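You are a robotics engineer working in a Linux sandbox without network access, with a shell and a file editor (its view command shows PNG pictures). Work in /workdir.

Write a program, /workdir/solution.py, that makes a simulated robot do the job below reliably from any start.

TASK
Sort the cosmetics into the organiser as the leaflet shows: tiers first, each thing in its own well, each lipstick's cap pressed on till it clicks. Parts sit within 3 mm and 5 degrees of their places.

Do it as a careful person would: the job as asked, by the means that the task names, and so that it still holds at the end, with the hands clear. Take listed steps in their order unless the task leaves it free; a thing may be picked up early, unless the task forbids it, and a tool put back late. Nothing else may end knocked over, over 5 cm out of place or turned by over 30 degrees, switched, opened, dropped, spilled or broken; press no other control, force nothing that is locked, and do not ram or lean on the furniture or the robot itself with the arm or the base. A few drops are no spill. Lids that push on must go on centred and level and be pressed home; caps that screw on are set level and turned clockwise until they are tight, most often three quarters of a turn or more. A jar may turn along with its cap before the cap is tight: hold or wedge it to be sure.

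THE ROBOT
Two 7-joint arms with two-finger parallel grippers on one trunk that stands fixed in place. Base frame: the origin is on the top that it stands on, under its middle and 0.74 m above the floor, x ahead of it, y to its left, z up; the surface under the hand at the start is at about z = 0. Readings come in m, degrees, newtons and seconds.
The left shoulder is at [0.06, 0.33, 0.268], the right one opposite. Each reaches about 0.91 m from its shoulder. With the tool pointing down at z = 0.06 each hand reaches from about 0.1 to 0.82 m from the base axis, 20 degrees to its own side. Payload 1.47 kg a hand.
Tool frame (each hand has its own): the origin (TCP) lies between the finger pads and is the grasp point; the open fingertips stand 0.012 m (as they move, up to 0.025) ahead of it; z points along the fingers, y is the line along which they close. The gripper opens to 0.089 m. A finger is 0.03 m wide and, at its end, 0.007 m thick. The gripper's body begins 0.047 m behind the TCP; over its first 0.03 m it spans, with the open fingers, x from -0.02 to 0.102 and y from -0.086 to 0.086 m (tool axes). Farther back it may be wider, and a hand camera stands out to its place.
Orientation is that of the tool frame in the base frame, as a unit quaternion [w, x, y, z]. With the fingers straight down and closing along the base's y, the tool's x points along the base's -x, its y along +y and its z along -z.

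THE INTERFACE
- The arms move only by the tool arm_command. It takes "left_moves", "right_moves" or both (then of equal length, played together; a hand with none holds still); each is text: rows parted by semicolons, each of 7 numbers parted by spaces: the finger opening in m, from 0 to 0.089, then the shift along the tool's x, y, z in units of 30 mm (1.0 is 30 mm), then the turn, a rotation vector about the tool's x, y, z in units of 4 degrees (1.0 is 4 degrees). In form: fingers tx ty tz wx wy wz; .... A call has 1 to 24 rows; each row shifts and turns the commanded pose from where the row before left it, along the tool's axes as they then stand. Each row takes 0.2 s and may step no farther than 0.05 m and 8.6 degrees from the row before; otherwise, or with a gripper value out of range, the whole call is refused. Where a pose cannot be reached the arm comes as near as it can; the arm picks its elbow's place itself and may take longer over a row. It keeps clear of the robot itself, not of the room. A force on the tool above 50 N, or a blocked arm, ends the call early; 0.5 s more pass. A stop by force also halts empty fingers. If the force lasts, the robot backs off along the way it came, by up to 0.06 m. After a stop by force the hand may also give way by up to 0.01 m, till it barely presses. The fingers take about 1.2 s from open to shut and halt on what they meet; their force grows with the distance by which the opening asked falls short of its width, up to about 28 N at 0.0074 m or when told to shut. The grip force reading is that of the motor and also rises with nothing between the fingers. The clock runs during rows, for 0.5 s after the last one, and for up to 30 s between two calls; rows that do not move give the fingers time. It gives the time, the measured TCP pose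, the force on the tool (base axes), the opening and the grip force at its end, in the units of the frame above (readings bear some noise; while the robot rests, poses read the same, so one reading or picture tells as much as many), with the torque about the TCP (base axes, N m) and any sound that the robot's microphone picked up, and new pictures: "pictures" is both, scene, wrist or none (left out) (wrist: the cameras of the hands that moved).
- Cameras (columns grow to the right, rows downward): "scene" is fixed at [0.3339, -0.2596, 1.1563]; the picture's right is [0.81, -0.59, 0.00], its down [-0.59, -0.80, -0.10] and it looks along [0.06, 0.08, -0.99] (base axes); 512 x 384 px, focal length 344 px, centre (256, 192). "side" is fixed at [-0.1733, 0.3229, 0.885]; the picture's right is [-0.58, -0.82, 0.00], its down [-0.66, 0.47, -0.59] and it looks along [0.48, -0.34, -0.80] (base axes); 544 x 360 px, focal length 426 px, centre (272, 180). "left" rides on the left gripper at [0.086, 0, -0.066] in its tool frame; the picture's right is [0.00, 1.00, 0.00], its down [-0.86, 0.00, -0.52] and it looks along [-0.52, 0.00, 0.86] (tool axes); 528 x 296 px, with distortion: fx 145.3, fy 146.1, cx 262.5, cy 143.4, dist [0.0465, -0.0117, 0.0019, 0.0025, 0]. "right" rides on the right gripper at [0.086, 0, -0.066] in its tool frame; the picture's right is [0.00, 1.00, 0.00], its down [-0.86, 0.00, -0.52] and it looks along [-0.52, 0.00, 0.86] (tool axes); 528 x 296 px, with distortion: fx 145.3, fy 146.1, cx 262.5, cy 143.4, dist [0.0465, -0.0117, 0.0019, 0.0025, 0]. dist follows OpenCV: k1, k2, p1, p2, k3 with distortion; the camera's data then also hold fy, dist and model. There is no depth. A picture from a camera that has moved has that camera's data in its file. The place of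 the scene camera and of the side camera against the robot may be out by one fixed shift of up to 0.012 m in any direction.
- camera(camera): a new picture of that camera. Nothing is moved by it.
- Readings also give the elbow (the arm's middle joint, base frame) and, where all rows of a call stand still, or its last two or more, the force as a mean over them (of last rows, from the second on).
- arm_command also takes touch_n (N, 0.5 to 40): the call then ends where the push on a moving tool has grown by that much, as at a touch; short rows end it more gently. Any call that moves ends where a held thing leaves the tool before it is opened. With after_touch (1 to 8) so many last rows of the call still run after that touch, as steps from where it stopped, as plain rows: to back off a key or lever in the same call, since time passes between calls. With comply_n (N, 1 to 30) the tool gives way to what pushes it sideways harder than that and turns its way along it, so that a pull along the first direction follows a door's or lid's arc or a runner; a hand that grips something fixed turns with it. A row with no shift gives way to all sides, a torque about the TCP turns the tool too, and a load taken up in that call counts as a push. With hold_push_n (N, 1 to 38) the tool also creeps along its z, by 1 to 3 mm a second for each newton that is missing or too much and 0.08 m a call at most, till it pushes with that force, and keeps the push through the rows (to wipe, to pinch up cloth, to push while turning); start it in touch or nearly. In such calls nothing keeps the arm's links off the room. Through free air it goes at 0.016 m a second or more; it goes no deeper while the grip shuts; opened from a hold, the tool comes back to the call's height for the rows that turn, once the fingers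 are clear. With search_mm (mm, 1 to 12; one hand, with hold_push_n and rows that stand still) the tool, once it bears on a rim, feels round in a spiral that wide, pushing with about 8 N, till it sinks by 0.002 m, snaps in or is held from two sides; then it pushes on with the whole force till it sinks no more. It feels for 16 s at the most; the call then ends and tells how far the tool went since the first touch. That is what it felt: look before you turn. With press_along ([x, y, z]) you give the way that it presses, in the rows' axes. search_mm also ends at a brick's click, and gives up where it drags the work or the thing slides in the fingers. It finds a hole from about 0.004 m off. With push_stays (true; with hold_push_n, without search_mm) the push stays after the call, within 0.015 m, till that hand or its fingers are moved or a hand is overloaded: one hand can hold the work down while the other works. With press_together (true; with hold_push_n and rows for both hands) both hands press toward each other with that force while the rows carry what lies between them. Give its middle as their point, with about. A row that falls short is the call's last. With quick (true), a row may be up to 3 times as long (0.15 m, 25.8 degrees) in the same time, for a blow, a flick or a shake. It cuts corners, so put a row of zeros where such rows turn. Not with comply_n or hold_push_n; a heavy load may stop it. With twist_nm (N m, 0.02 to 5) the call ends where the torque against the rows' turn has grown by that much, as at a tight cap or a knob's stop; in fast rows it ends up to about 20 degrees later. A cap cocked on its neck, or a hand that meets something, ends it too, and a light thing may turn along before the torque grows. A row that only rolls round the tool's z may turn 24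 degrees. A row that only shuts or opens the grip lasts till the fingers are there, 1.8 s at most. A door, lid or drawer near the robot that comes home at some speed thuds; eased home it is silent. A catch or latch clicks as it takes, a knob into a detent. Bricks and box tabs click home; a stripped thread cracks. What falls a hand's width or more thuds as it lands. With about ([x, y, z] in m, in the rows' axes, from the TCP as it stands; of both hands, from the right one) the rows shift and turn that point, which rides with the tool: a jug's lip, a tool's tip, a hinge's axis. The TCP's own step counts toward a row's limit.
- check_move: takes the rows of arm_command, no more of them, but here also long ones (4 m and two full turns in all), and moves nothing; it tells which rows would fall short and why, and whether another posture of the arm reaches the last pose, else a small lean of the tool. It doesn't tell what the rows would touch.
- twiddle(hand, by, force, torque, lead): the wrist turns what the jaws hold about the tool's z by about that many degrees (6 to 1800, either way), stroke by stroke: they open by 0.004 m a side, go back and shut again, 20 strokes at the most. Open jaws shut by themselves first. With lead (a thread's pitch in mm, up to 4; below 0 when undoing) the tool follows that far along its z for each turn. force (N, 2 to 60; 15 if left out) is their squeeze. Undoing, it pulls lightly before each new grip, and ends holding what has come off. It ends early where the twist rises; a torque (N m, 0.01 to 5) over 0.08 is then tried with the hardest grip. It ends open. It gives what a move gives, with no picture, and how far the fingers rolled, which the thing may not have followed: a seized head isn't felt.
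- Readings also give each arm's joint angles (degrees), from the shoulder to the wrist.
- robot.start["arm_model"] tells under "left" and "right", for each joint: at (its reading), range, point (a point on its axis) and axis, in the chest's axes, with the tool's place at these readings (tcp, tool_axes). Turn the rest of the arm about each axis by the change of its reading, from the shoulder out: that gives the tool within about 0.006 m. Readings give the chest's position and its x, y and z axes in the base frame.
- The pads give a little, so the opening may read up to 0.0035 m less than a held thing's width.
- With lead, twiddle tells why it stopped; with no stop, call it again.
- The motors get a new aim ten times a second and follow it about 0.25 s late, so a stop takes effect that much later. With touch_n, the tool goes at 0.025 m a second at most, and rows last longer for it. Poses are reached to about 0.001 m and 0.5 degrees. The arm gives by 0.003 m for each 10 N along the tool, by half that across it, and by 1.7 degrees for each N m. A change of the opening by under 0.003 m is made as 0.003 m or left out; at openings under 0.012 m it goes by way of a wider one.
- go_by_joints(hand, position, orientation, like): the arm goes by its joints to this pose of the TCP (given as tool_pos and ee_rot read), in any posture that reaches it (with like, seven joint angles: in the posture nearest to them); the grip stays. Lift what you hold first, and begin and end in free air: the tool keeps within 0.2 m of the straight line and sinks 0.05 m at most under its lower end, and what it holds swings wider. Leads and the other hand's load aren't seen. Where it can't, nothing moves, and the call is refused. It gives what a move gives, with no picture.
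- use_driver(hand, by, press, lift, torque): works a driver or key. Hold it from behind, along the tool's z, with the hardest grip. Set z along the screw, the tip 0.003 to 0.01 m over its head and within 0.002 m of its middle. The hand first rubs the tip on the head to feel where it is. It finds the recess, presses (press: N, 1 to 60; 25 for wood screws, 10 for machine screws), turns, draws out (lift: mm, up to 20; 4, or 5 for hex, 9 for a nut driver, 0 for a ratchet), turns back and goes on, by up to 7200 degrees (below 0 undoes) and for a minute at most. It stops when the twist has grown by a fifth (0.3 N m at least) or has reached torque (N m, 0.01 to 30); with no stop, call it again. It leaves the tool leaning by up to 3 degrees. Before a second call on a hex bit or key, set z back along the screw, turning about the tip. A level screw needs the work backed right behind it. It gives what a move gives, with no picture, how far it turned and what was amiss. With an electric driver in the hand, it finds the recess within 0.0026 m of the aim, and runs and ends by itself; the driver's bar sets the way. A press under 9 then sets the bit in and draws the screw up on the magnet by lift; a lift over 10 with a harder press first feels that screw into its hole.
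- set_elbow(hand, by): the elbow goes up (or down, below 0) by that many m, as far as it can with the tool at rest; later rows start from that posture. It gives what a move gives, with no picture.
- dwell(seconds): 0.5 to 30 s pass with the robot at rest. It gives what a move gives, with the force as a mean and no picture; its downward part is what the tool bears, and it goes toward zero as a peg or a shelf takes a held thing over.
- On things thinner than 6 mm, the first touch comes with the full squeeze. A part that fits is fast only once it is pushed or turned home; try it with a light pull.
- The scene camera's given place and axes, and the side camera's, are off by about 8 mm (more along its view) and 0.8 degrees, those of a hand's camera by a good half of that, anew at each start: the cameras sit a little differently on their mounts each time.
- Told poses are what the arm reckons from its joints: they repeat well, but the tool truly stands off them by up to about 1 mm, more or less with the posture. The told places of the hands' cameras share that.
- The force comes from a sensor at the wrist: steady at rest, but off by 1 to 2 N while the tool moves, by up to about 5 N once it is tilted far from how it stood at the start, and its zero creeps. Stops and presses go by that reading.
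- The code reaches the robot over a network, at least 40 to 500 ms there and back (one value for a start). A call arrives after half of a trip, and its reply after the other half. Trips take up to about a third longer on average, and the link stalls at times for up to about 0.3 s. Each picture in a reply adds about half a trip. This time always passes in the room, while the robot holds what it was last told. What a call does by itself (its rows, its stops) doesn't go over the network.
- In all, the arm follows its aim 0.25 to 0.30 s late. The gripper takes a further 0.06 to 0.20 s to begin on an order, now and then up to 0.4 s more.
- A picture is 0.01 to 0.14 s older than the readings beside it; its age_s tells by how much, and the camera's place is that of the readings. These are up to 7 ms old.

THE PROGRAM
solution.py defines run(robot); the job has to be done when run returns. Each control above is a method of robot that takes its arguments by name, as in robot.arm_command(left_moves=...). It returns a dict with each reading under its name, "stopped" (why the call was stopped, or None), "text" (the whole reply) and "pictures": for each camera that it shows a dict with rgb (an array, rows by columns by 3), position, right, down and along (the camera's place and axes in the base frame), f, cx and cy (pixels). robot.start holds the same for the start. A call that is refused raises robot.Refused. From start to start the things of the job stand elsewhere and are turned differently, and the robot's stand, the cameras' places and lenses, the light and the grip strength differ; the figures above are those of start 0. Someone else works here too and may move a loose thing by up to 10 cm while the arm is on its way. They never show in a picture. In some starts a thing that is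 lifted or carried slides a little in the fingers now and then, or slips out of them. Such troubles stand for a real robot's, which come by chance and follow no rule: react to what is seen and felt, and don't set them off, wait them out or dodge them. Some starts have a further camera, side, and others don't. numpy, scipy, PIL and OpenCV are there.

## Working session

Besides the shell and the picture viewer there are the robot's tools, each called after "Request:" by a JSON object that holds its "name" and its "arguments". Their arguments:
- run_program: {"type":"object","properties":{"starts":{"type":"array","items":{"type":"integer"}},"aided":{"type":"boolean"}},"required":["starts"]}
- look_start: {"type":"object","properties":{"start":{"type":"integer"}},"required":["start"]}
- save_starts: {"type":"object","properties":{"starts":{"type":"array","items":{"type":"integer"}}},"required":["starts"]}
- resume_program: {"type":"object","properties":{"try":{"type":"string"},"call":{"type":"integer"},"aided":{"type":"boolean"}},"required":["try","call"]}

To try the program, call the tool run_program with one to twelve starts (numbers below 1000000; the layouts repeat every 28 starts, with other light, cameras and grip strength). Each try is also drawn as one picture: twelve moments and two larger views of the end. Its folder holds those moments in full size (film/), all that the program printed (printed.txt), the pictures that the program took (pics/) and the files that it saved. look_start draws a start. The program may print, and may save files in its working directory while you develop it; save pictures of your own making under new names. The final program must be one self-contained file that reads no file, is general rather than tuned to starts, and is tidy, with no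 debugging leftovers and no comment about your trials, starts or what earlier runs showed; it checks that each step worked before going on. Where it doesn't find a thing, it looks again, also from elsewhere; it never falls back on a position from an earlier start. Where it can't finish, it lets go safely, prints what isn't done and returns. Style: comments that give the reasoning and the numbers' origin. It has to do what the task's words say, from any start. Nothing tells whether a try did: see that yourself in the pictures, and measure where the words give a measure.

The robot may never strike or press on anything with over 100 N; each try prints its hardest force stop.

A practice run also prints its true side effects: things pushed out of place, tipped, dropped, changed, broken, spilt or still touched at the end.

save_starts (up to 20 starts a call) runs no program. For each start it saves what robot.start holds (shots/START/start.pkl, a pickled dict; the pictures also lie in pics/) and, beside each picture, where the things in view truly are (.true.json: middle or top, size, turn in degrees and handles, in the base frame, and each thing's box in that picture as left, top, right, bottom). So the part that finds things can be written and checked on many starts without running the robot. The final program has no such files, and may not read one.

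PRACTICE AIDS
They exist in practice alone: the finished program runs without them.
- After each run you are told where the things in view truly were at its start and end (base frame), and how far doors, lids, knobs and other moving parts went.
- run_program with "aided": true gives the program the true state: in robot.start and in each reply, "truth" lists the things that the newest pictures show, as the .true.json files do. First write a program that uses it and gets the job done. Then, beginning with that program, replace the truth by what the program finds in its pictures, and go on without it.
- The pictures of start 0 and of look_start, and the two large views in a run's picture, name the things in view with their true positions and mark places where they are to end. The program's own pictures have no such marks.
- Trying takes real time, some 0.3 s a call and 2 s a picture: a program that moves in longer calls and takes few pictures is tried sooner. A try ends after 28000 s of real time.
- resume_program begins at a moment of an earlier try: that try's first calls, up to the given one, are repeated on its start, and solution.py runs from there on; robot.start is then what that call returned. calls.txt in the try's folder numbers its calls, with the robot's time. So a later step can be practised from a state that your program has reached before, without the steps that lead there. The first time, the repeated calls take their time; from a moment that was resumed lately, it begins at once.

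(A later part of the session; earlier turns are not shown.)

```bash
cd /workdir && cat src/d_arm.py src/e_scene.py
```

```text
# ---------------------------------------------------------------------------------------------
# Arms
# ---------------------------------------------------------------------------------------------

ROW_SHIFT, ROW_TURN, ROWS_PER_CALL = 30.0, 4.0, 24    # the units and the limit of arm_command
MOST_TURN = 7.5                                        # a row may turn by 8.6
SPARE = np.array([15, 8, 15, 4, 15, 8, 15])            # kept free at the ends of each joint's range
SWIFT, EASY, FEEL, CREEP = 30, 12, 4, 1.5              # row lengths; a row takes 0.2 s
PARKED = np.array([-145, 45, 107, 95, -43, 99, 40.0])  # the upper arm leans back and outward
WRIST = shift(z=-250)
TOUCH = 5.0                                            # the force reads 2 N off while moving


class Arm:
    """One arm: its kinematics, its camera's calibration and what its hand holds."""

    def __init__(self, robot, side):
        self.robot, self.side = robot, side
        self.outward = 1 if side == "left" else -1
        self.reply = robot.start
        model = robot.start["arm_model"][side]
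        chest = make_pose(np.multiply(robot.start["chest position"], 1000),
                          np.transpose(robot.start["chest axes"]))
        self.zero, self.limits = np.array(model["at"]), np.array(model["range"])
        self.pivots = transform(chest, np.multiply(model["point"], 1000))
        self.axes = unit(np.array(model["axis"]) @ chest[:3, :3].T)
        self.tool = chest @ make_pose(np.multiply(model["tcp"], 1000),
                                      np.transpose(model["tool_axes"]))
        self.shoulder = self.pivots[0]
        self.opening = WIDEST
        self.mount, self.tint = CAMERA, np.ones(3)    # the camera's pose on the tool, its gains
        self.doubt = 9                                # pixels by which the mount may be out
        self.held, self.grip = None, None    # the body in the hand and its pose in the tool frame
        self.held_width = self.taken_from = None
        self.clicks = 0                      # how many snaps the microphone has heard

    def pose(self):
        w, x, y, z = self.reply[self.side + "_ee_rot"]
        return make_pose(np.multiply(self.reply[self.side + "_tool_pos"], 1000),
                         Rotation.from_quat([x, y, z, w]).as_matrix())

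    def width(self):
        return 1000 * self.reply[self.side + "_gripper_width"]

    def joints(self):
        return np.array(self.reply[self.side + "_joint angles"])

    def forward(self, joints):
        """The tool's pose, and each joint's pivot and axis, at these joint angles."""
        pose, pivots, axes = np.eye(4), [], []
        for pivot, axis, angle in zip(self.pivots, self.axes, joints - self.zero):
            pivots.append(transform(pose, pivot))
            axes.append(pose[:3, :3] @ axis)
            pose = pose @ shift(*pivot) @ turn(*(axis * angle)) @ shift(*-pivot)
        return pose @ self.tool, np.array(pivots), np.array(axes)

    def azimuth(self, pose):
        return heading((pose @ WRIST)[:3, 3] - self.shoulder)

    def posture(self, goal, last_joint=0.0):
        """Joint angles for a tool pose, or None where it is out of reach.

        The elbow is kept high, clear of all that stands on the table. It swings out only as far
        as it takes to keep the last joint, within half a turn of last_joint, off its stops.
        """
        joints = np.array([self.azimuth(goal) * self.axes[0, 2], -10, 0, 130, 0, 60, 0.0])
        pose, _, axes = self.forward(joints)
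        roll = heading((inverse(pose) @ goal)[:3, 0]) * (axes[6] @ pose[:3, 2])
        joints[6] = np.clip(last_joint + wrap(roll - last_joint), -160, 160)
        for _ in range(30):
            pose, pivots, axes = self.forward(joints)
            miss = np.r_[goal[:3, 3] - pose[:3, 3], 5 * rotation_vector(goal @ inverse(pose))]
            slopes = np.r_[np.radians(np.cross(axes, pose[:3, 3] - pivots)).T, 5 * axes.T]
            excess = joints - np.clip(joints, self.limits[:, 0] + SPARE, self.limits[:, 1] - SPARE)
            pull = np.array([0, 0, 0.004, 0, 0.002, 0, 0]) + 0.05 * (excess != 0)
            away = np.where(excess != 0, excess, joints)
            step = np.linalg.lstsq(np.r_[slopes, np.diag(pull), 0.003 * np.eye(7)],
                                   np.r_[miss, -pull * away, np.zeros(7)], rcond=None)[0]
            joints = np.clip(joints + step * min(1, 20 / (abs(step).max() + 1e-9)),
                             self.limits[:, 0] + 3, self.limits[:, 1] - 3)
            if abs(step).max() < 0.3:
                break
        distance, angle = gap(self.forward(joints)[0], goal)
        bent = joints[3] > 50 and joints[5] > 15      # a straight elbow or wrist loses its way
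        return joints if distance < 0.5 and angle < 0.2 and bent else None

    @staticmethod
    def line(start, goal, step):
        """Poses along a straight line, a row apart; the start is left out."""
        way, spin = goal[:3, 3] - start[:3, 3], rotation_vector(inverse(start) @ goal)
        count = int(max(np.linalg.norm(way) / step, np.linalg.norm(spin) / MOST_TURN)) + 1
        return [shift(*way * part) @ start @ turn(*spin * part)
                for part in np.arange(1, count + 1) / count]

    def arc(self, start, goal, joints, pull):
        """Poses that swing the wrist round the shoulder, rolled as the last joint allows.

        Halfway the wrist is drawn in by pull, though to no nearer than 260. A hand that leans far
        comes upright to roll, or it might get into line with the forearm, where the wrist flips.
        """
        def polar(pose):
            lean = np.degrees(np.arcsin((turn(z=-tool_yaw(pose)) @ pose)[0, 2]))
            return np.array([np.linalg.norm((pose @ WRIST)[:2, 3] - self.shoulder[:2]),
                             self.azimuth(pose), pose[2, 3], tool_yaw(pose), lean])

        def pose_at(part):
            radius, azimuth, z, _, lean = first + part * change
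            radius -= min(max(radius - 260, 0), pull * np.sin(np.pi * part) ** 0.7)
            begin, end = 0.25 * (abs(leans) > 20)
            yaw = first[3] + change[3] * np.clip((part - begin) / (1 - end - begin), 0, 1)
            if begin or end:
                lean = leans @ np.clip([1 - 4 * part, 4 * part - 3], 0, 1)
            pose = tool_pose((0, 0, z), yaw, lean)
            x, y = self.shoulder[:2] + radius * turn(z=azimuth)[:2, 0] - (pose @ WRIST)[:2, 3]
            return shift(x, y) @ pose

        first, change = polar(start), polar(goal) - polar(start)
        leans = first[4] + np.array([0, change[4]])
        roll = (joints[6] - self.joints()[6]) * (self.axes[6] @ self.tool[:3, 2])
        change[3] = change[1] - roll + wrap(change[3] - change[1] + roll)
        fine, poses = [pose_at(part) for part in np.arange(1, 200) / 200] + [goal], [start]
        for pose, following in zip(fine, fine[1:]):
            if np.greater(gap(poses[-1], following), (SWIFT, MOST_TURN)).any():
                poses.append(pose)
        return poses[1:] + [goal]

    def rows(self, steps):
        return {self.side + "_moves": ";".join(" ".join("%.5f" % value for value in (
            self.opening / 1000, *step[:3, 3] / ROW_SHIFT, *rotation_vector(step) / ROW_TURN))
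            for step in steps)}

    def reaches(self, goal):
        """Whether the robot expects to get there in a line, from the posture that it has."""
        return "short" not in self.robot.check_move(**self.rows([inverse(self.pose()) @ goal]))["text"]

    def send(self, steps, **options):
        """One call, of steps in the tool's own frame. Returns why it was stopped, or None."""
        self.hear(self.robot.arm_command(**self.rows(steps), **options))
        return self.reply["stopped"]

    def hear(self, reply):
        self.reply = reply
        self.clicks += any(word in str(reply.get("heard")) for word in ("snap", "click"))
        if self.held:
            body = self.held
            body.pose = self.pose() @ self.grip
            if "left the tool" in str(reply["stopped"]) or self.width() < 0.4 * self.held_width:
                self.held = None
                self.fingers(self.held_width + 6)      # it may have landed between them
                raise Lost("the %s has slipped out of the fingers" % body.name, body)

    def follow(self, poses, **options):
        """Steps are reckoned from the measured pose, which takes out the arm's slack."""
        for first in range(0, len(poses), ROWS_PER_CALL):
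            part = [self.pose()] + poses[first:first + ROWS_PER_CALL]
            distance, angle = gap(*part[:2])
            if distance > 49 or angle > 8.5:
                return "it fell short"
            if self.send([inverse(a) @ b for a, b in zip(part, part[1:])], **options):
                return self.reply["stopped"]
        return None

    def move(self, goal, step, **options):
        return self.follow(self.line(self.pose(), goal, step), **options)

    def feel(self, goal, step=FEEL):
        """Moves gently. Tells whether the hand met something on the way."""
        return bool(self.move(goal, step, touch_n=TOUCH))

    def lift(self, height):
        self.move(shift(z=height) @ self.pose(), EASY)

    def swing(self, poses):
        """Follows an arc in stages of 30 degrees round the shoulder.

        The arm picks its elbow's place itself and lets it lag in a swing, till it hangs low or
        gets stuck at a joint's stop. So the elbow is brought after, stage by stage.
        """
        azimuths = [self.azimuth(pose) for pose in poses]
        stages = abs(np.subtract(azimuths, azimuths[0])) // 30
        for stage in np.unique(stages):
            stopped = self.follow([poses[k] for k in np.nonzero(stages == stage)[0]])
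            if stopped:
                return stopped
            self.mend_posture(20)
        return None

    def mend_posture(self, tolerance):
        joints = self.posture(self.pose(), self.joints()[6])
        if joints is not None and abs(joints - self.joints())[2] > tolerance:
            before = self.joints()  # DEV
            self.change_posture(joints)
            note('  elbow', before[[0, 1, 2, 6]], joints[[0, 1, 2, 6]], self.joints()[[0, 1, 2, 6]])  # DEV

    def change_posture(self, joints):
        """Swings the elbow, the tool at rest. That only makes room, so a refusal is let pass."""
        x, y, z, w = Rotation.from_matrix(self.pose()[:3, :3]).as_quat().tolist()
        try:
            self.hear(self.robot.go_by_joints(hand=self.side, like=joints.tolist(), orientation=[w, x, y, z],
                                              position=list(self.reply[self.side + "_tool_pos"])))
        except self.robot.Refused as refusal:
            print("the %s elbow stays where it is: %s" % (self.side, refusal))

    def align(self, goal):
        for _ in range(3):
            distance, angle = gap(self.pose(), goal)
            if distance < 0.3 and angle < 0.17 or self.feel(goal):
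                break

    def stay(self, rows, **options):
        return self.send([np.eye(4)] * rows, **options)

    def push_down(self, rows, force, **options):
        """Straight down, however the tool leans."""
        self.stay(rows, hold_push_n=force, press_along=(-self.pose()[2, :3]).tolist(), **options)

    def fingers(self, opening):
        """A row that only works the grip lasts till the fingers are there."""
        if abs(min(opening, WIDEST) - self.opening) > 0.5:
            self.opening = min(opening, WIDEST)
            self.stay(3)

    def look(self):
        self.stay(1, pictures="wrist")
        return View(self)

# ---------------------------------------------------------------------------------------------
# Finding things
# ---------------------------------------------------------------------------------------------

def grid_points(xs, ys, step):
    return np.stack(np.meshgrid(np.arange(*xs, step), np.arange(*ys, step), [0.0]), -1).reshape(-1, 3)


MAP_CELL = 12.0
MAP = grid_points((0, 960), (-1080, 1080), MAP_CELL).reshape(180, 80, 3)


def room_map(covered):
    """For each cell, how far it is to a covered patch of 60 by 60 or more."""
    patches = cv2.morphologyEx(covered.astype(np.uint8), cv2.MORPH_OPEN, np.ones((5, 5)))
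    return MAP_CELL * np.minimum(cv2.distanceTransform(1 - patches, cv2.DIST_L2, 5), 99)


def on_map(values, points):
    column, row = np.round((points - MAP[0, 0])[:, :2] / MAP_CELL).astype(int).T
    return values[np.clip(row, 0, len(MAP) - 1), np.clip(column, 0, MAP.shape[1] - 1)]


def standing(shape):
    return np.eye(4)


def upside_down(shape):
    return shift(z=shape.height) @ turn(x=180)


def lying(shape):
    """The pose of a round thing on its side, with its middle over the origin."""
    foot = shape.rows[shape.rows[:, 1] < 1, 0].max()
    tilt = np.degrees(np.arctan(((shape.rows[:, 0] - foot) / np.maximum(shape.rows[:, 1], 1)).max()))
    if shape.crimp:       # a tube tips toward its thin end
        foot, tilt = foot + 1.5, -4
    return shift(-shape.height / 2, 0, foot) @ turn(y=90 - tilt) @ turn(z=90 * (shape.crimp > 0))


def reversed_pose(body, pose):
    """The same place, turned half round an upright."""
    centre = body.centre(pose)
    return shift(*centre) @ turn(z=180) @ shift(*-centre) @ pose


class Scene:
    """Where all things are, as far as the pictures have shown."""

    REACHED = (50, 740), (-870, 680)     # the part of the table that a hand can get to

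    def __init__(self, shoulders):
        self.leaflet, self.base = Body("leaflet", LEAFLET), Body("base", BASE)
        self.trays = [Body("blue tray", BLUE_TRAY), Body("dark tray", DARK_TRAY)]
        self.robot = [Body("robot", shape) for shape in (MAST, ARM_FOOT, ARM_FOOT)]
        for body, place in zip(self.robot, [(0, 0)] + shoulders):
            body.pose = shift(*place[:2])
        self.tiers, self.cosmetics, self.caps = [], [], []
        for name, (height, depth, y, names) in TIERS.items():
            self.tiers.append(Body(name, tier(height, names), self.base, shift(0, y, BASE_FLOOR)))
            row = [Body(name, COSMETICS[name], self.tiers[-1], shift(x, 0, height - depth))
                   for x, name in wells(names)]
            # Short things go first, since the hand has to come lowest for them.
            self.cosmetics = sorted(row, key=lambda body: body.shape.height) + self.cosmetics
        for body in self.cosmetics:
            if body.name.endswith("lipstick"):
                paint = body.name.split()[0]
                self.caps.append(Body(paint + " cap", cap(paint), body, shift(z=CAP_SEAT)))
        self.parts = self.tiers + self.cosmetics + self.caps
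        self.clutter = np.zeros((0, 3))      # points on the table where something else may stand
        # Maps of how far it is to where that covers a wide patch, and to where it may be tall.
        self.patch_room = self.tall_room = np.full(MAP.shape[:2], 999.0)
        self.wall = np.inf                   # the x at which the table ends

    def known(self):
        return [body for body in [self.leaflet, self.base] + self.robot + self.trays + self.parts
                if body.pose is not None]

    def floor(self, points, supports=None):
        """The height of what a loose thing would rest on at these points."""
        heights = np.zeros(len(points))
        for body in supports or self.trays + self.tiers:
            if body.pose is not None:
                inside = body.shape.offset(transform(inverse(body.pose), points)) < 0
                heights[inside] = body.pose[2, 3] + body.shape.rows[-1, 1]
        return heights

    def judge(self, views, body, pose, span):
        """Settles a guess. Gives its merit, the sum of both likenesses, and its pose."""
        others = self.known()
        for span in (span, 3):
            pose = settle(sightings(views, body, pose, others, 5), pose, on_table(body, pose, span))
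        return likeness(sightings(views, body, pose, others), pose[None]).sum(), pose

    def presence(self, views, body, pose):
        """Whether a known thing is there. Its edges tell more than its colours, which shade alters."""
        return likeness(sightings(views, body, pose, self.known()), pose[None])[:, 0] @ [0.4, 1]

    def stands(self, views, body, pose):
        """Bare ground rates under 0.4; a tier that was moved along its length may rate 0.7."""
        loose_tier = body in self.tiers and not body.done and body.doubt < 1.5
        return self.presence(views, body, pose) > (0.8 if loose_tier else 0.44)

    def recheck(self, views, body):
        """Tells whether the body is still about where it was, and if so fits it anew."""
        pose = self.judge(views, body, body.pose, 5)[1]
        note('stock', body.name, self.presence(views, body, pose))  # DEV
        if not self.stands(views, body, pose):
            return False
        body.pose = pose
        self.refine(views, [body])
        return True

    def refine(self, views, bodies, calibrate=False):
        """Fits bodies at rest to the nearest views of each camera."""
        bodies, others = [body for body in bodies if body.pose is not None], self.known()
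        cameras = [[view for view in views if view.arm.side == side] for side in ("left", "right")]
        adjust([seen for body in bodies for own in cameras
                for seen in sightings(own, body, body.pose, others)],
               {body: on_table(body, body.pose, 4) for body in bodies}, calibrate)
        for body in bodies:
            body.doubt = 0.6

    def guesses(self, views, body, rest, cells, count, step):
        """The likest places among the cells, best first, each with its merit."""
        shape = body.shape
        cells = np.c_[cells[:, :2], self.floor(cells) if shape.round else cells[:, 2]]
        for other in self.known():
            if other is not body and other not in self.trays:
                cells = cells[other.distance(cells + [0, 0, 9]) > (6 if shape.round else 15)]
        whole_turn = shape.round and abs(rest[2, 2]) < 0.9
        yaws = np.arange(0, 360 if whole_turn else 180, 15) if spins(body, rest) else [0]
        found = [self.judge(views, body, pose, step)
                 for pose in (candidates(views, body, rest, cells, yaws, count) if len(cells) else [])]
        return sorted(found, key=lambda guess: -guess[0])

    def find_leaflet(self, views):
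        """Its footprint has bare wood before it and on both sides. It faces the robot."""
        line = np.linspace(0, 1, 12)[:, None]
        sides = [((-200, -75, 0) + line * (400, 0, 0), np.array([0, -9, 0]))] + [
            ((210 * way, -65, 0) + line * (0, 120, 0), np.array([9 * way, 0, 0])) for way in (-1, 1)]
        probes = np.vstack([points + way * out for way in (1, -1) for points, out in sides])
        bare = bare_table(views, grid_points((0, 1100), (-1100, 1100), 4.0)).reshape(550, 275)
        poses = spread_out(grid_points((450, 800), (-700, 500), 8.0), np.arange(-106, -73, 2))
        x, y, _ = np.round(transform_all(poses, probes) / 4).astype(int).T
        outside, inside = bare[y + 275, x].reshape(2, -1, len(poses)).mean(1)
        if (outside - inside).max() > 0.8:
            self.leaflet.pose = poses[(outside - inside).argmax()] @ LEAFLET_REST

    def find_fixed(self, views):
        if self.leaflet.pose is None:
            self.find_leaflet(views)
        for body in [self.base] + self.trays:
            if body.pose is None:
                cells = grid_points(*self.REACHED, 24.0)
                if self.base.pose is not None:       # the trays are at hand, unlike other work
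                    cells = cells[np.linalg.norm(cells - self.base.centre(), axis=1) < 620]
                found = self.guesses(views, body, np.eye(4), cells, 5, 24)
                if found and found[0][0] > 1.0:
                    pose = found[0][1]       # its front, -y, is toward the robot
                    body.pose = pose if pose[0, 1] > 0 else pose @ turn(z=180)

    def share_out(self, offers, least):
        """Gives each body the best place offered to it, surest first, and no place to two."""
        for merit, body, pose in sorted(offers, key=lambda offer: -offer[0]):
            if body.pose is None and merit > least:
                core = transform(pose, body.shape.skin * [0.6, 0.6, 1])
                if all(other.distance(core).min() > -1 for other in self.parts if other.pose is not None):
                    body.pose = pose
                    note('found', body.name, merit, pose[:3, 3], pose[2, 2])  # DEV

    def ways(self, views, body, pose):
        """A tier looks much the same turned round, or a well further along."""
        found = [self.judge(views, body, way, 6) for way in (pose, reversed_pose(body, pose))]
        pitch = np.diff([x for x, _ in wells(TIERS[body.name][3])])[0]
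        return found + [self.judge(views, body, way @ shift(x=x), 6) for merit, way in found
                        for x in (-pitch, pitch) if merit > 0.8]

    def find_tiers(self, views, cells):
        """The tiers look alike; their heights and their wells' sizes tell which, and which way."""
        for count, least in ((4, 1.3), (10, 1.0), (10, 1.0)):
            self.share_out([(merit, body, way) for body in self.tiers if body.pose is None
                            for first, pose in self.guesses(views, body, np.eye(4), cells, count, 14)[:4]
                            if first > 0.5 for merit, way in self.ways(views, body, pose)], least)

    def find_round(self, views, bodies, cells, least, rests):
        """A doubtful find is taken only after a wider search, with the sure ones out of the way.

        That search skips other people's sheets, where a like colour would draw all the guesses.
        """
        clear = cells[on_map(self.patch_room, cells) > MAP_CELL]
        for places, count, margin in ((cells, 4, 0.25), (clear, 14, 0)):
            self.share_out([(merit, body, pose) for body in bodies if body.pose is None for rest in rests
                            for merit, pose in self.guesses(views, body, rest(body.shape), places, count, 5)],
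                           least + margin)

    def face_labels(self):
        """In the trays the labels face the tray's front. Knowing that keeps them to the front."""
        for body in self.cosmetics:
            for tray in self.trays:
                if body.pose is not None and tray.pose is not None and body.upright() and (
                        tray.shape.offset(transform(inverse(tray.pose), body.centre())) < 0):
                    yaw = heading(tray.pose[:3, 0]) - heading(body.pose[:3, 0])
                    body.pose = body.pose @ turn(z=180 * round(yaw / 180) if body.shape.crimp else yaw)

    def note_clutter(self, views):
        """Where no wood shows, something else stands. It may be tall, as a wall or a sign is, if
        that holds for a wide patch and for the air over it."""
        covered = bare_table(views, MAP) < 0
        self.wall = MAP[0, covered[abs(MAP[:, 0, 1]) < 600].mean(0) < 0.7, 0].max(initial=600)
        for body in self.known():
            covered &= body.distance(MAP) > 15
        self.clutter, self.patch_room = MAP[covered], room_map(covered)
        covered &= MAP[..., 0] > 300
        for z in (40, 80, 120):
            covered &= bare_table(views, MAP + [0, 0, z]) < 0
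        self.tall_room = room_map(covered)

    def clutter_distance(self, points):
        return np.min(np.linalg.norm(points[:, None, :2] - self.clutter[:, :2], axis=2), 1, initial=999)

    def free_spots(self, body):
        """Places on the bare table, with the room round each."""
        spots = grid_points((200, 590), (-720, 570), 30.0)
        room = np.min([other.distance(spots + [0, 0, 10]) for other in self.known() if other is not body]
                      + [self.clutter_distance(spots)], axis=0)
        free = (room > 50) & (self.floor(spots) == 0) & (on_map(self.tall_room, spots) > 130)
        return spots[free], room[free]
```

```bash
cd /workdir && cat src/f_plan.py
```

```text
# ---------------------------------------------------------------------------------------------
# Choosing how to hold a thing
# ---------------------------------------------------------------------------------------------

PAD_LENGTH, PAD_HALF_WIDTH = 36.0, 15.5
LEAST_PLAY, MOST_PLAY = 2.5, 6.0     # between an open finger and the thing
LEAN = 35.0      # a lying thing is taken 55 off the upright, and stood up at 35 the other way


class Hold:
    """A way to hold a body, given by the pose of the fingertips in the body's frame."""

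    def __init__(self, body, tips, cost=0.0):
        points = transform(inverse(tips), body.shape.skin)
        points = abs(points[points[:, 2] < 2])
        on_pads = (points[:, 0] < PAD_HALF_WIDTH) & (points[:, 2] < PAD_LENGTH)
        self.width = 2 * np.max(points[on_pads, 1], initial=0)
        self.span = 2 * np.max(points[:, 1], initial=0)      # what the open fingers have to pass
        self.tool, self.cost = tips @ shift(z=-fingertip(self.width)), cost


def upright_holds(body):
    """From above. A lean gets the wrist away from the shoulder, or the hand from a tall thing."""
    if body.shape.round:
        heights = TIP_HEIGHTS.get(body.name) or TIP_HEIGHTS[body.name.split()[-1]]
        places = [((0, 0, z), 1.5 * rank) for rank, z in enumerate(heights)]
    else:         # a tier is taken by its top 11, which stands over its neighbour's
        places = [((x, 0, body.shape.height - 11), abs(x) / 15) for x in (0, -30, 30, -60, 60)]
    yaws = range(0, 360, 180 if spins(body, np.eye(4)) else 15)
    return [Hold(body, shift(z=PAD_HALF_WIDTH * np.sin(np.radians(abs(lean))))
                 @ tool_pose(place, yaw, lean), cost + abs(lean) / 6)
            for lean in (0, -18, 18) for place, cost in places for yaw in yaws]


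def unrolled(pose):
    """The turn about a lying body's own axis that points its x down."""
    return turn(z=heading(-pose[2, :2]))


def across_holds(body):
    """From above, across a lying body or else by its ends; the tips stay 3 over the floor."""
    middle, centre, holds = body.shape.height / 2, body.centre(), []
    depth = min((lying(body.shape) @ shift(z=middle))[2, 3] - 3, 12)
    for lean, yaw in itertools.product((0, -25, 25, -45), range(0, 360, 90 if middle < 30 else 180)):
        slant = np.sin(np.radians(lean))
        tips = tool_pose(centre, heading(body.pose[:3, 2]) + yaw, lean) @ shift(x=-10 * slant)
        tips[2, 3] = centre[2] - depth + PAD_HALF_WIDTH * abs(slant)
        holds.append(Hold(body, inverse(body.pose) @ tips, yaw % 180 / 45 + abs(lean) / 8))
    return holds


def leaning_hold(body, frame):
    """Slanting, from the end that the frame's z points to; its x is down when the body lies.

    The tips' lower corners stay 3 over the floor both when it lies and when it stands.
    """
    rise = 15.5 - (lying(body.shape) @ shift(z=19))[2, 3]
    return Hold(body, frame @ tool_pose((-max(rise, 0), 0, 19), 0, LEAN))


def hand_balls(opening):
    return np.r_[finger_balls(opening), HOUSING]


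def loaded_balls(body, grip, width):
    hull = transform(grip, body.shape.hull)
    return np.r_[hand_balls(width), np.c_[hull, np.zeros(len(hull))]]


class Planner:
    """Weighs tool poses by the room round the hand and by how well the arm reaches them."""

    def __init__(self, scene, arms):
        self.scene, self.arms = scene, arms
        self.working = arms[0]       # the other arm waits out of the way
        self.tried = []              # arms and tool poses that have come to nothing

    def room(self, poses, balls, ignored):
        """The least distance from the balls, at any of the poses, to anything on the table."""
        points = transform_all(np.array(poses), balls[:, :3]).reshape(-1, 3)
        radii, least = np.tile(balls[:, 3], len(poses)), 99.0
        for body in self.scene.known():
            if body not in ignored:
                near = np.linalg.norm(points - body.centre(), axis=1) < body.shape.reach + radii + 20
                least = np.min(body.distance(points[near]) - radii[near], initial=least)
        return least

    def wall_room(self, poses, balls):
        """The same for the wall. The table's sides are out of sight beyond 930, so that counts too."""
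        x, y, _ = transform_all(np.array(poses), balls[:, :3]).transpose(2, 0, 1)
        return (np.minimum(self.scene.wall - 10 - x, 930 - abs(y)) - balls[:, 3]).min()

    def free_room(self, poses, balls, held=None):
        """The least of all. Tall things of unknown shape are taken to be as high as the leaflet."""
        points = transform_all(np.array(poses), balls[:, :3]).reshape(-1, 3)
        tall = np.maximum(on_map(self.scene.tall_room, points), points[:, 2] - 270)
        return min(self.room(poses, balls, (held,)), self.wall_room(poses, balls),
                   (tall - np.tile(balls[:, 3], len(poses))).min())

    def failures(self, arm, tool):
        return sum(other is arm and np.less(gap(pose, tool), (8, 20)).all() for other, pose in self.tried)

    def raised(self, pose, balls, held=None):
        """The pose over this one at which the balls pass over all that stands on the table."""
        tops = [body.top() for body in self.scene.parts if body.pose is not None and body is not held]
        # The tallest thing, 116 high, may stand anywhere if someone has moved it.
        lowest = (transform(pose, balls[:, :3])[:, 2] - balls[:, 3]).min()
        return shift(z=max(max(tops + [116]) + 18 - lowest, 0)) @ pose

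    def route(self, arm, goal, balls):
        """The poses of a way high over the table to over the goal: a plain arc if that has room,
        else one that is drawn in or out or goes higher."""
        ends = [self.raised(pose, balls, arm.held) for pose in (arm.pose(), goal)]
        enough = min(self.free_room(ends, balls, arm.held), 12) - 2
        best, most = None, -np.inf
        detours = itertools.product(range(0, 200, 40), (0, 70, -70, 140, -140, 220))
        for extra, pull in sorted(detours, key=lambda detour: np.abs(detour).sum()):
            start, end = (shift(z=extra) @ pose for pose in ends)
            joints = arm.posture(end)
            if joints is not None:
                path = [start] + arm.arc(start, end, joints, pull)
                room = self.free_room(path, balls, arm.held)
                if room > most and (not pull or arm.posture(path[len(path) // 2]) is not None):
                    best, most = path, room
                    chosen = extra, pull  # DEV
            if most > enough:
                break
        if best is None or self.wall_room(best, balls) < min(self.wall_room(ends, balls), 0) - 10:
            raise Trouble("the %s arm has no way there" % arm.side)
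        note('travel', arm.side, best[-1][:3, 3], tool_yaw(best[-1]), 'room', most, chosen)  # DEV
        return best

    def finger_room(self, tool, body, hold, under):
        """The room for the hand, opened as little as will do, on its way down to this pose."""
        opening = hold.span + 2 * LEAST_PLAY
        balls = hand_balls(opening)
        balls[:-len(HOUSING), 2] += 0.5 * (fingertip(hold.width) - fingertip(opening))
        # The tips work 2 or 3 over the floor on purpose, so what is under them isn't counted.
        return self.room([shift(z=z) @ tool for z in (4, 25, 50, 80, 120)], balls, (body, under))

    def opening(self, tool, body, hold, under=None):
        """Shares the room evenly between the inside and the outside of the fingers."""
        play = (self.finger_room(tool, body, hold, under) + LEAST_PLAY) / 2
        return hold.span + 2 * np.clip(play, LEAST_PLAY, MOST_PLAY)

    def stance(self, arm, tool, body, hold, under=None):
        """The cost of working on the body at this tool pose, coming down from above."""
        loaded = loaded_balls(body, inverse(hold.tool), hold.width)
        if (np.linalg.norm(tool[:2, 3] - arm.shoulder[:2]) > 860 or self.wall_room([tool], loaded) < 0
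                or (transform(tool, HOUSING[:, :3])[:, 2] - HOUSING[:, 3]).min() < 8):
            return np.inf
        room = self.finger_room(tool, body, hold, under)
        low = arm.posture(tool) if room > 1.2 else None
        high = None if low is None else arm.posture(self.raised(tool, loaded, body))
        if high is None:
            return np.inf
        foot = (tool @ inverse(hold.tool))[:3, 3] + [0, 0, 20]
        sight = np.linspace(foot, transform(tool, CAMERA[:3, 3]), 16)
        hidden = self.room([np.eye(4)], np.c_[sight, np.full(16, 6)], (body, under)) < 0
        spare = np.min([np.minimum(q - arm.limits[:, 0], arm.limits[:, 1] - q) for q in (low, high)], 0)
        stretch = np.maximum(0, [75, 35] - np.minimum(low, high)[[3, 5]]).sum()
        # The robot keeps an arm about 140 from the other one's shoulder.
        crowding = max(0, 230 - np.linalg.norm(
            (tool @ WRIST)[:2, 3] - arm.shoulder[:2] * [1, -1])) / 3
        unknown = (on_map(self.scene.tall_room, transform(tool, HOUSING[:, :3])) < HOUSING[:, 3]).any()
        return (max(0, 10 - room) ** 2 / 8 + 1.5 * hidden + abs(low[[2, 4]]).sum() / 60
                + np.maximum(0, 25 - spare).sum() / 10 + (stretch + crowding) / 5
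                + 6 * unknown + 3 * self.failures(arm, tool))

    def choose(self, body, holds, goals, arms=None, under=None, in_hand=False):
        """The cheapest arm, hold and goal, and their cost. Goals come as (pose, cost)."""
        costs, best, least = {}, None, np.inf

        def stance(arm, pose, hold, under):
            key = arm, round(hold.span), (np.round(pose @ hold.tool, 1) + 0.0).tobytes()
            if key not in costs:
                costs[key] = self.stance(arm, pose @ hold.tool, body, hold, under)
            return costs[key]

        goals = sorted(goals, key=lambda goal: goal[1])
        for hold, arm in itertools.product(holds, arms or self.arms):
            cost = hold.cost + (arm is not self.working)
            if cost < least and not in_hand:
                cost += stance(arm, body.pose, hold, None)
            for goal, extra in goals:
                if cost + extra >= least:
                    break
                total = cost + extra + stance(arm, goal, hold, under)
                if total < least:
                    best, least = (arm, hold, goal), total
        return best, least

    def homeward(self, body):
        """Into its place, with the label to the front if the fingers have room for that."""
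        turns = [0] if not body.shape.round else range(0, 360, 180 if body.shape.crimp else 15)
        goals = [(body.home() @ turn(z=yaw), 4.0 * (yaw > 0 and body not in self.scene.caps))
                 for yaw in turns]
        return self.choose(body, upright_holds(body), goals, under=body.holder)

    def spots(self, body, count):
        """For each arm, the best free spots with their cost: roomy, handy and near the base."""
        spots, room = self.scene.free_spots(body)
        chosen = []
        for arm in self.arms:
            reach = np.linalg.norm(spots[:, :2] - arm.shoulder[:2], axis=1)
            costs = (np.maximum(0, 110 - room) / 10 + np.maximum(0, abs(reach - 450) - 150) / 20
                     + np.linalg.norm(spots - self.scene.base.centre(), axis=1) / 150)
            for _ in range(count):
                if costs.min(initial=np.inf) < np.inf:
                    chosen.append((spots[costs.argmin()], costs.min()))
                    costs[np.linalg.norm(spots - chosen[-1][0], axis=1) < 100] = np.inf
        return chosen

    def resting_poses(self, body, rest, count=4, step=30):
        """Poses on the free spots at which the body itself has room, with their cost."""
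        skin = np.c_[body.shape.hull, np.zeros(len(body.shape.hull))]
        goals = [(shift(*spot) @ turn(z=yaw) @ rest, cost) for spot, cost in self.spots(body, count)
                 for yaw in range(0, 360, step)]
        return [goal for goal in goals if self.room([goal[0]], skin, (body,)) > 20
                and self.scene.clutter_distance(transform(goal[0], body.shape.hull)).min() > 20]

    def relay(self, body):
        """To a spot from where it can be taken home, by the other arm or with another hold."""
        place, goals = body.pose, []
        for body.pose, cost in self.resting_poses(body, np.eye(4), 3, 360 if body.shape.round else 45):
            cost += self.homeward(body)[1]
            goals += [(body.pose @ turn(z=yaw), cost) for yaw in range(0, 360, 30 if body.shape.round else 360)]
        body.pose = place
        return self.choose(body, upright_holds(body), goals)

    def laying(self, body, holds, roll):
        """Lays the body where the leaning hand can get at its top; roll's x is to point down."""
        rest, hold = lying(body.shape), leaning_hold(body, roll)
        goals = [(goal, cost + min(self.stance(arm, goal @ hold.tool, body, hold) for arm in self.arms))
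                 for goal, cost in self.resting_poses(body, rest @ unrolled(rest) @ inverse(roll))]
        return self.choose(body, holds, goals)

    def righting(self, body):
        """The next move toward standing: upside down it is laid over, lying it is stood up."""
        if body.pose[2, 2] < -0.9:
            rolls = [turn(z=yaw) for yaw in range(0, 360, 180 if body.shape.crimp else 30)]
            holds = [leaning_hold(body, roll @ shift(z=body.shape.height) @ turn(x=180)) for roll in rolls]
            k = np.argmin([min(self.stance(arm, body.pose @ hold.tool, body, hold) for arm in self.arms)
                           for hold in holds])
            return self.laying(body, [holds[k]], rolls[k])
        roll = unrolled(body.pose)
        direct = self.choose(body, [leaning_hold(body, roll)], self.resting_poses(body, np.eye(4)))
        if direct[1] < 12:
            return direct
        return min(self.laying(body, across_holds(body), roll), direct, key=lambda plan: not plan[0])

    def camera_bearing(self):
        return heading(self.working.pose()[:3, 0])

    def vantage(self, point, bearing, slope, distances, target=None):
        """An arm and a tool pose whose camera looks down on the point from this bearing."""
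        arms, balls = sorted(self.arms, key=lambda arm: arm is not self.working), hand_balls(WIDEST)
        for distance, arm, swing, aside in itertools.product(
                distances, arms, (0, 20, -20), (0, 60, -60)):
            eye = point + distance * (turn(z=bearing + swing) @ turn(y=-slope))[:3, 0]
            tool = tool_pose(eye, bearing + swing + aside + 180) @ shift(*-CAMERA[:3, 3])
            sight = np.c_[np.linspace(point, eye, 24)[2:], np.full(22, 4)]
            if (self.free_room([shift(z=z) @ tool for z in (0, 40, 80)], balls) > 8
                    and not self.failures(arm, tool)
                    and (target is None or self.room([np.eye(4)], sight, (target,)) > 0)
                    and all(arm.posture(pose) is not None for pose in (tool, self.raised(tool, balls)))):
                return arm, tool
        return None
```

```bash
cd /workdir && sed -n 1,300p src/g_job.py
```

```text
# ---------------------------------------------------------------------------------------------
# The job
# ---------------------------------------------------------------------------------------------

MOST_STEPS, MOST_TROUBLES = 20, 5      # with any one body


class Job:

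    def __init__(self, robot):
        self.arms = [Arm(robot, side) for side in ("right", "left")]
        self.scene = Scene([arm.shoulder for arm in self.arms])
        self.planner = Planner(self.scene, self.arms)
        self.ends_known, self.clicked = set(), set()     # caps: which end is open; pressed home

    # Getting about

    def balls(self, arm):
        if arm.held:
            return loaded_balls(arm.held, arm.grip, arm.width())
        return hand_balls(arm.opening)

    def rise(self, arm):
        arm.move(self.planner.raised(arm.pose(), self.balls(arm), arm.held), EASY)

    def travel(self, arm, goal):
        """Up and across to where the hand is high over the goal; the other arm makes way first."""
        planner, balls = self.planner, self.balls(arm)
        if arm is not planner.working:
            self.park(planner.working)
            planner.working = arm
        planner.tried += [(arm, goal)] * 3       # this stays on the list if the arm doesn't get there
        start, *path = planner.route(arm, goal, balls)
        if gap(arm.pose(), start)[0] > 2:
            arm.move(start, EASY)
        arm.mend_posture(25)
        stopped = arm.swing(path)
        if np.greater(gap(arm.pose(), path[-1]), (10, 5)).any():
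            note('SHORT', gap(arm.pose(), path[-1]), arm.joints(), stopped or '')  # DEV
            raise Trouble("the %s arm didn't get there: %s" % (arm.side, stopped))
        if not arm.reaches(goal):
            arm.mend_posture(0)
            if not arm.reaches(goal):
                raise Trouble("the %s arm can't come down there" % arm.side)
        del planner.tried[-3:]
        above = planner.raised(goal, balls, arm.held)
        if gap(arm.pose(), above)[0] > 3:
            arm.move(above, EASY)

    def come_down(self, arm, tool):
        """From over the pose to it, gently. Tells whether the way was free."""
        arm.move(self.planner.raised(tool, self.balls(arm), arm.held), EASY)
        return not arm.feel(tool) or gap(arm.pose(), tool)[0] < 4.5

    def park(self, arm):
        """Out to the side, and with the elbow too away from the other arm's work."""
        self.travel(arm, tool_pose((200, 780 * arm.outward, 350), -100 * arm.outward))
        arm.change_posture(PARKED)

    # Looking

    def look_from(self, arm, tool):
        arm.fingers(WIDEST)
        self.travel(arm, tool)
        if gap(arm.pose(), tool)[0] > 5:
            arm.feel(tool)
        return arm.look()

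    def tour(self, stops):
        """Pictures from these arms and tool poses, as far as they can be had."""
        views = []
        for stop in stops:
            try:
                views.append(self.look_from(*stop))
            except Trouble as trouble:
                print("one view is left out:", trouble)
        return views

    def look_round(self, point, bearings):
        vantages = (self.planner.vantage(point, bearing, 58, (290, 350)) for bearing in bearings)
        return self.tour(filter(None, vantages))

    def sweep(self):
        """Pictures of the whole table, in two rows, and closer ones of its middle."""
        stops = []
        for arm in sorted(self.arms, key=lambda arm: arm is not self.planner.working):
            out = arm.outward
            ys = (450, 250, 50) if out > 0 else (-650, -450, -250, -50)
            places = ([(440, y, 230, -90 * out) for y in ys] + [(260, y, 230, 90 * out) for y in ys[::-1]]
                      + [(300, 100 * out, 160, -120 * out), (330, 150 * out, 160, -30 * out),
                         (400, 120 * out, 160, 60 * out)])
            stops += [(arm, tool_pose(position, yaw)) for *position, yaw in places]
        return self.tour(stop for stop in stops if not self.planner.failures(*stop))

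    def calibrate(self, views, bodies):
        for _ in range(2):
            self.scene.refine(views, bodies, calibrate=True)
            for view in views:
                view.refresh()
        [note('mount', arm.side, (inverse(CAMERA) @ arm.mount)[:3, 3], rotation_vector(inverse(CAMERA) @ arm.mount)) for arm in self.arms]  # DEV

    def survey(self):
        """Calibrates both cameras and finds everything, the big things first."""
        scene = self.scene
        self.park(self.arms[0])
        self.planner.working = self.arms[1]
        views = self.sweep()
        for arm in self.arms:
            own = [view for view in views if view.arm is arm]
            arm.mount, arm.doubt = rough_mount(own), 3
            for view in own:
                view.refresh()
            arm.tint = white_balance(own)
            for view in own:
                view.refresh()
        scene.find_fixed(views)
        if scene.base.pose is None or scene.leaflet.pose is None:
            views += self.sweep()
            scene.find_fixed(views)
        if scene.base.pose is None:
            raise Trouble("the organiser's base isn't to be seen")
        self.calibrate(views, [scene.base] + scene.trays)
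        cells = grid_points(*scene.REACHED, 5.0)
        for least in (0.7, 0.6):
            scene.find_tiers(views, grid_points(*scene.REACHED, 14.0))
            scene.find_round(views, scene.cosmetics, cells[scene.floor(cells, scene.trays) > 0],
                             least, [standing])
            self.calibrate(views, [scene.base] + scene.trays + scene.parts)
        scene.note_clutter(views)
        scene.find_round(views, scene.caps, cells, 0.9, [lying])
        scene.refine(views, scene.caps)
        scene.face_labels()
        scene.note_clutter(views)

    def take_stock(self, views, middle, radius):
        """Checks the loose things within a circle, and seeks there for those that are missing."""
        scene = self.scene
        if not views:
            return

        def near(points):
            return np.linalg.norm((points - middle)[..., :2], axis=-1) < radius

        empty = not any(tier.done for tier in scene.tiers)
        for body in [scene.base] * empty + scene.trays:
            if body.pose is not None and near(body.centre()) and not scene.recheck(views, body):
                place, body.pose = body.pose, None
                scene.find_fixed(views)
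                note('FIXED MOVED', body.name, place[:3, 3], body.pose is not None and body.pose[:3, 3])  # DEV
                if body.pose is None:
                    body.pose = place
        for body in scene.parts:
            if body.pose is not None and not body.done and near(body.centre()):
                if not scene.recheck(views, body):
                    self.forget(body)
        missing = [body for body in scene.parts if body.pose is None]
        for body in missing:
            if body.holder is scene.base or body.holder.done:
                pose = scene.judge(views, body, body.home(), 2)[1]
                note('at home?', body.name, scene.presence(views, body, pose), gap(pose, body.home())[0])  # DEV
                there, off = scene.presence(views, body, pose), gap(pose, body.home())[0]
                if body.shape.round and there > 0.52 and off < 3:
                    body.pose, body.done = pose, True
                elif not body.shape.round and there > 0.7:
                    # With one edge on a rib of the base a tier seems 2.5 out; it is set in anew.
                    body.pose, body.done = pose, off < 1.6
        coarse, fine = (cells[near(cells)]
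                        for cells in (grid_points(*scene.REACHED, step) for step in (14.0, 5.0)))
        scene.find_tiers(views, coarse)
        scene.find_round(views, scene.cosmetics + scene.caps, fine, 0.85, [standing, lying, upside_down])
        found = [body for body in missing if body.pose is not None]
        if found:
            scene.refine(views, found)

    def search(self, body):
        """Looks from all sides at where the body was, and if that fails at the whole table."""
        middle, body.last_place = body.last_place, None
        if middle is not None:
            middle = middle * [1, 1, 0]
            self.take_stock(self.look_round(middle, range(0, 360, 72)), middle, 180)
        if body.pose is None:
            self.take_stock(self.sweep(), np.zeros(3), np.inf)
        if body.pose is None:
            print("the %s isn't to be seen" % body.name)

    def confirm(self, view, body, span, held=None):
        """Corrects the pose of a body at rest from a new picture, if that shows enough of it.

        What the hand holds is fitted along with it, so that the camera's own error drops out.
        """
        scene = self.scene
        seen, freedoms = sightings([view], body, body.pose, scene.known()), {}
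        before = body.pose  # DEV
        merit = stayed = there = 0  # DEV
        if seen and len(seen[0].points) >= (15 if body.shape.round else 70):
            stayed = likeness(seen, body.pose[None]).sum()
            merit, pose = scene.judge([view], body, body.pose, span)
            there = scene.presence([view], body, pose)  # DEV
            if not scene.stands([view], body, pose):
                note('confirm', body.name, stayed, merit, there)  # DEV
                raise Lost("the %s isn't where it was" % body.name, body)
            if body.doubt > 1.5 or merit > stayed + 0.3:
                body.pose, body.doubt = pose, 3.0
                seen = sightings([view], body, body.pose, scene.known())
            freedoms[body] = on_table(body, body.pose, body.doubt)
            body.doubt = min(body.doubt, 1.0)
        if held:
            slack = 0.4 if held.shape.round else 2.0       # a tier's weight works on the pads
            freedoms[held] = self.pads(view.arm), np.array([0.7, 0.1, slack, 0.1, slack, 0.1])
            grip = view.arm.grip  # DEV
        seen = [seen for body in freedoms for seen in sightings([view], body, body.pose, scene.known())]
        if seen:
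            adjust(seen, freedoms)
        if held:
            view.arm.grip = inverse(view.arm.pose()) @ held.pose
            note(' held', held.name, likeness([s for s in seen if s.body is held], held.pose[None]).sum(), (view.arm.grip - grip)[:3, 3], gap(grip, view.arm.grip)[1])  # DEV
        note('confirm', body.name, stayed, merit, there, (body.pose - before)[:2, 3], gap(before, body.pose)[1])  # DEV

    @staticmethod
    def pads(arm):
        return arm.pose() @ shift(z=fingertip(arm.width()) - 10)

    def check_neighbours(self, view, point, ignored):
        """Whatever has been moved near here may be in the hand's way now."""
        scene = self.scene
        for body in scene.parts:
            if (body.pose is not None and not body.done and body is not ignored
                    and np.linalg.norm((body.centre() - point)[:2]) < 130 + body.shape.half[0]):
                seen = sightings([view], body, body.pose, scene.known())
                if seen and seen[0].pixel_counts.sum() > 120:
                    merit = scene.judge([view], body, body.pose, 3)[0]
                    note(' nb', body.name, merit, seen[0].pixel_counts.sum())  # DEV
                    if merit < 0.15:
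                        raise Lost("the %s isn't where it was" % body.name, body)

    def find_mouth(self, body):
        """Looks low at both ends of a lying cap; the open one is mostly the darker."""
        shades = []
        for z, outward in ((0, -1), (body.shape.height, 1)):
            vantage = self.planner.vantage(transform(body.pose, np.array([0, 0, z])), heading(
                outward * body.pose[:3, 2]), 38, (150, 190, 240, 300), body)
            if vantage is None:
                shades.append(-0.9)      # halfway between an open and a closed end
                continue
            view = self.look_from(*vantage)
            self.confirm(view, body, 5)
            up = body.pose[2, :3]
            end = body.shape.ring(2.5, z, 12)[0] + 2.5 * up
            side = 10.5 * up + np.outer(np.linspace(8, 34, 12), [0, 0, 1])
            shades.append(view.light(transform(body.pose, end)) - view.light(transform(body.pose, side)))
        note('MOUTH', body.name, *shades)  # DEV
        if shades[0] > shades[1]:
            body.pose = reversed_pose(body, body.pose)

    def check_way_up(self, view, body):
        """Settles which end of a standing cap is up: its top is lit as the table is, its bore not."""
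        foot = shift(*body.centre()[:2], body.centre()[2] - body.shape.height / 2)
        top, table = (view.light(transform(foot, body.shape.ring(radius, z, 24)[0]))
                      for radius, z in ((3, body.shape.height), (34, 0)))
        paint, wood = (np.log(np.add(PAINTS[name][:3], BLACK_LEVEL)).mean()
                       for name in (body.shape.paints[-1], "wood"))
        note('WAY UP', body.name, top - table - paint + wood)  # DEV
        body.pose = foot @ (upside_down if top - table < paint - wood - 0.6 else standing)(body.shape)

    # Handling

    def pick(self, arm, body, hold):
        planned, planner = body.pose, self.planner
        planner.tried.append((arm, planned @ hold.tool))
        arm.fingers(planner.opening(planned @ hold.tool, body, hold))
        self.travel(arm, planned @ hold.tool)
        view = arm.look()
        self.confirm(view, body, 7)
        self.check_neighbours(view, body.centre(), body)
        if np.linalg.norm(body.centre() - body.centre(planned)) > 5:
            raise Trouble("the %s has shifted" % body.name)
        if not self.come_down(arm, body.pose @ hold.tool):
            raise Lost("the hand met something over the %s" % body.name, body)
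        self.confirm(arm.look(), body, 3)
        arm.align(body.pose @ hold.tool)
        opening = arm.opening
        arm.fingers(0)
        note('width', body.name, arm.width(), hold.width, opening)  # DEV
        if not -7 < arm.width() - hold.width < 4:
            arm.fingers(opening)
            raise Lost("the fingers didn't close on the %s" % body.name, body)
        # The pads have centred and squared it; what it is out by along them stays.
        off = inverse(arm.pose()) @ body.pose @ hold.tool
        arm.grip = shift(off[0, 3], 0, off[2, 3]) @ turn(y=rotation_vector(off)[1]) @ inverse(hold.tool)
        arm.held, arm.held_width, arm.taken_from = body, arm.width(), body.pose
        planner.tried.pop()
        self.check_grip(arm, arm.look())

    def check_grip(self, arm, view):
        """A thing may slide along the pads or swing between them; the picture tells how far."""
        body, pads = arm.held, self.pads(arm)
        before = body.pose  # DEV
        seen = sightings([view], body, body.pose, self.scene.known())
        # Little shows of a round thing between the fingers: too little to tell a swing from a slide.
        spans, margin = ([0, 0, 4, 0, 0, 0], 0.2) if body.shape.round else ([0, 0, 12, 0, 12, 0], 0.04)
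```

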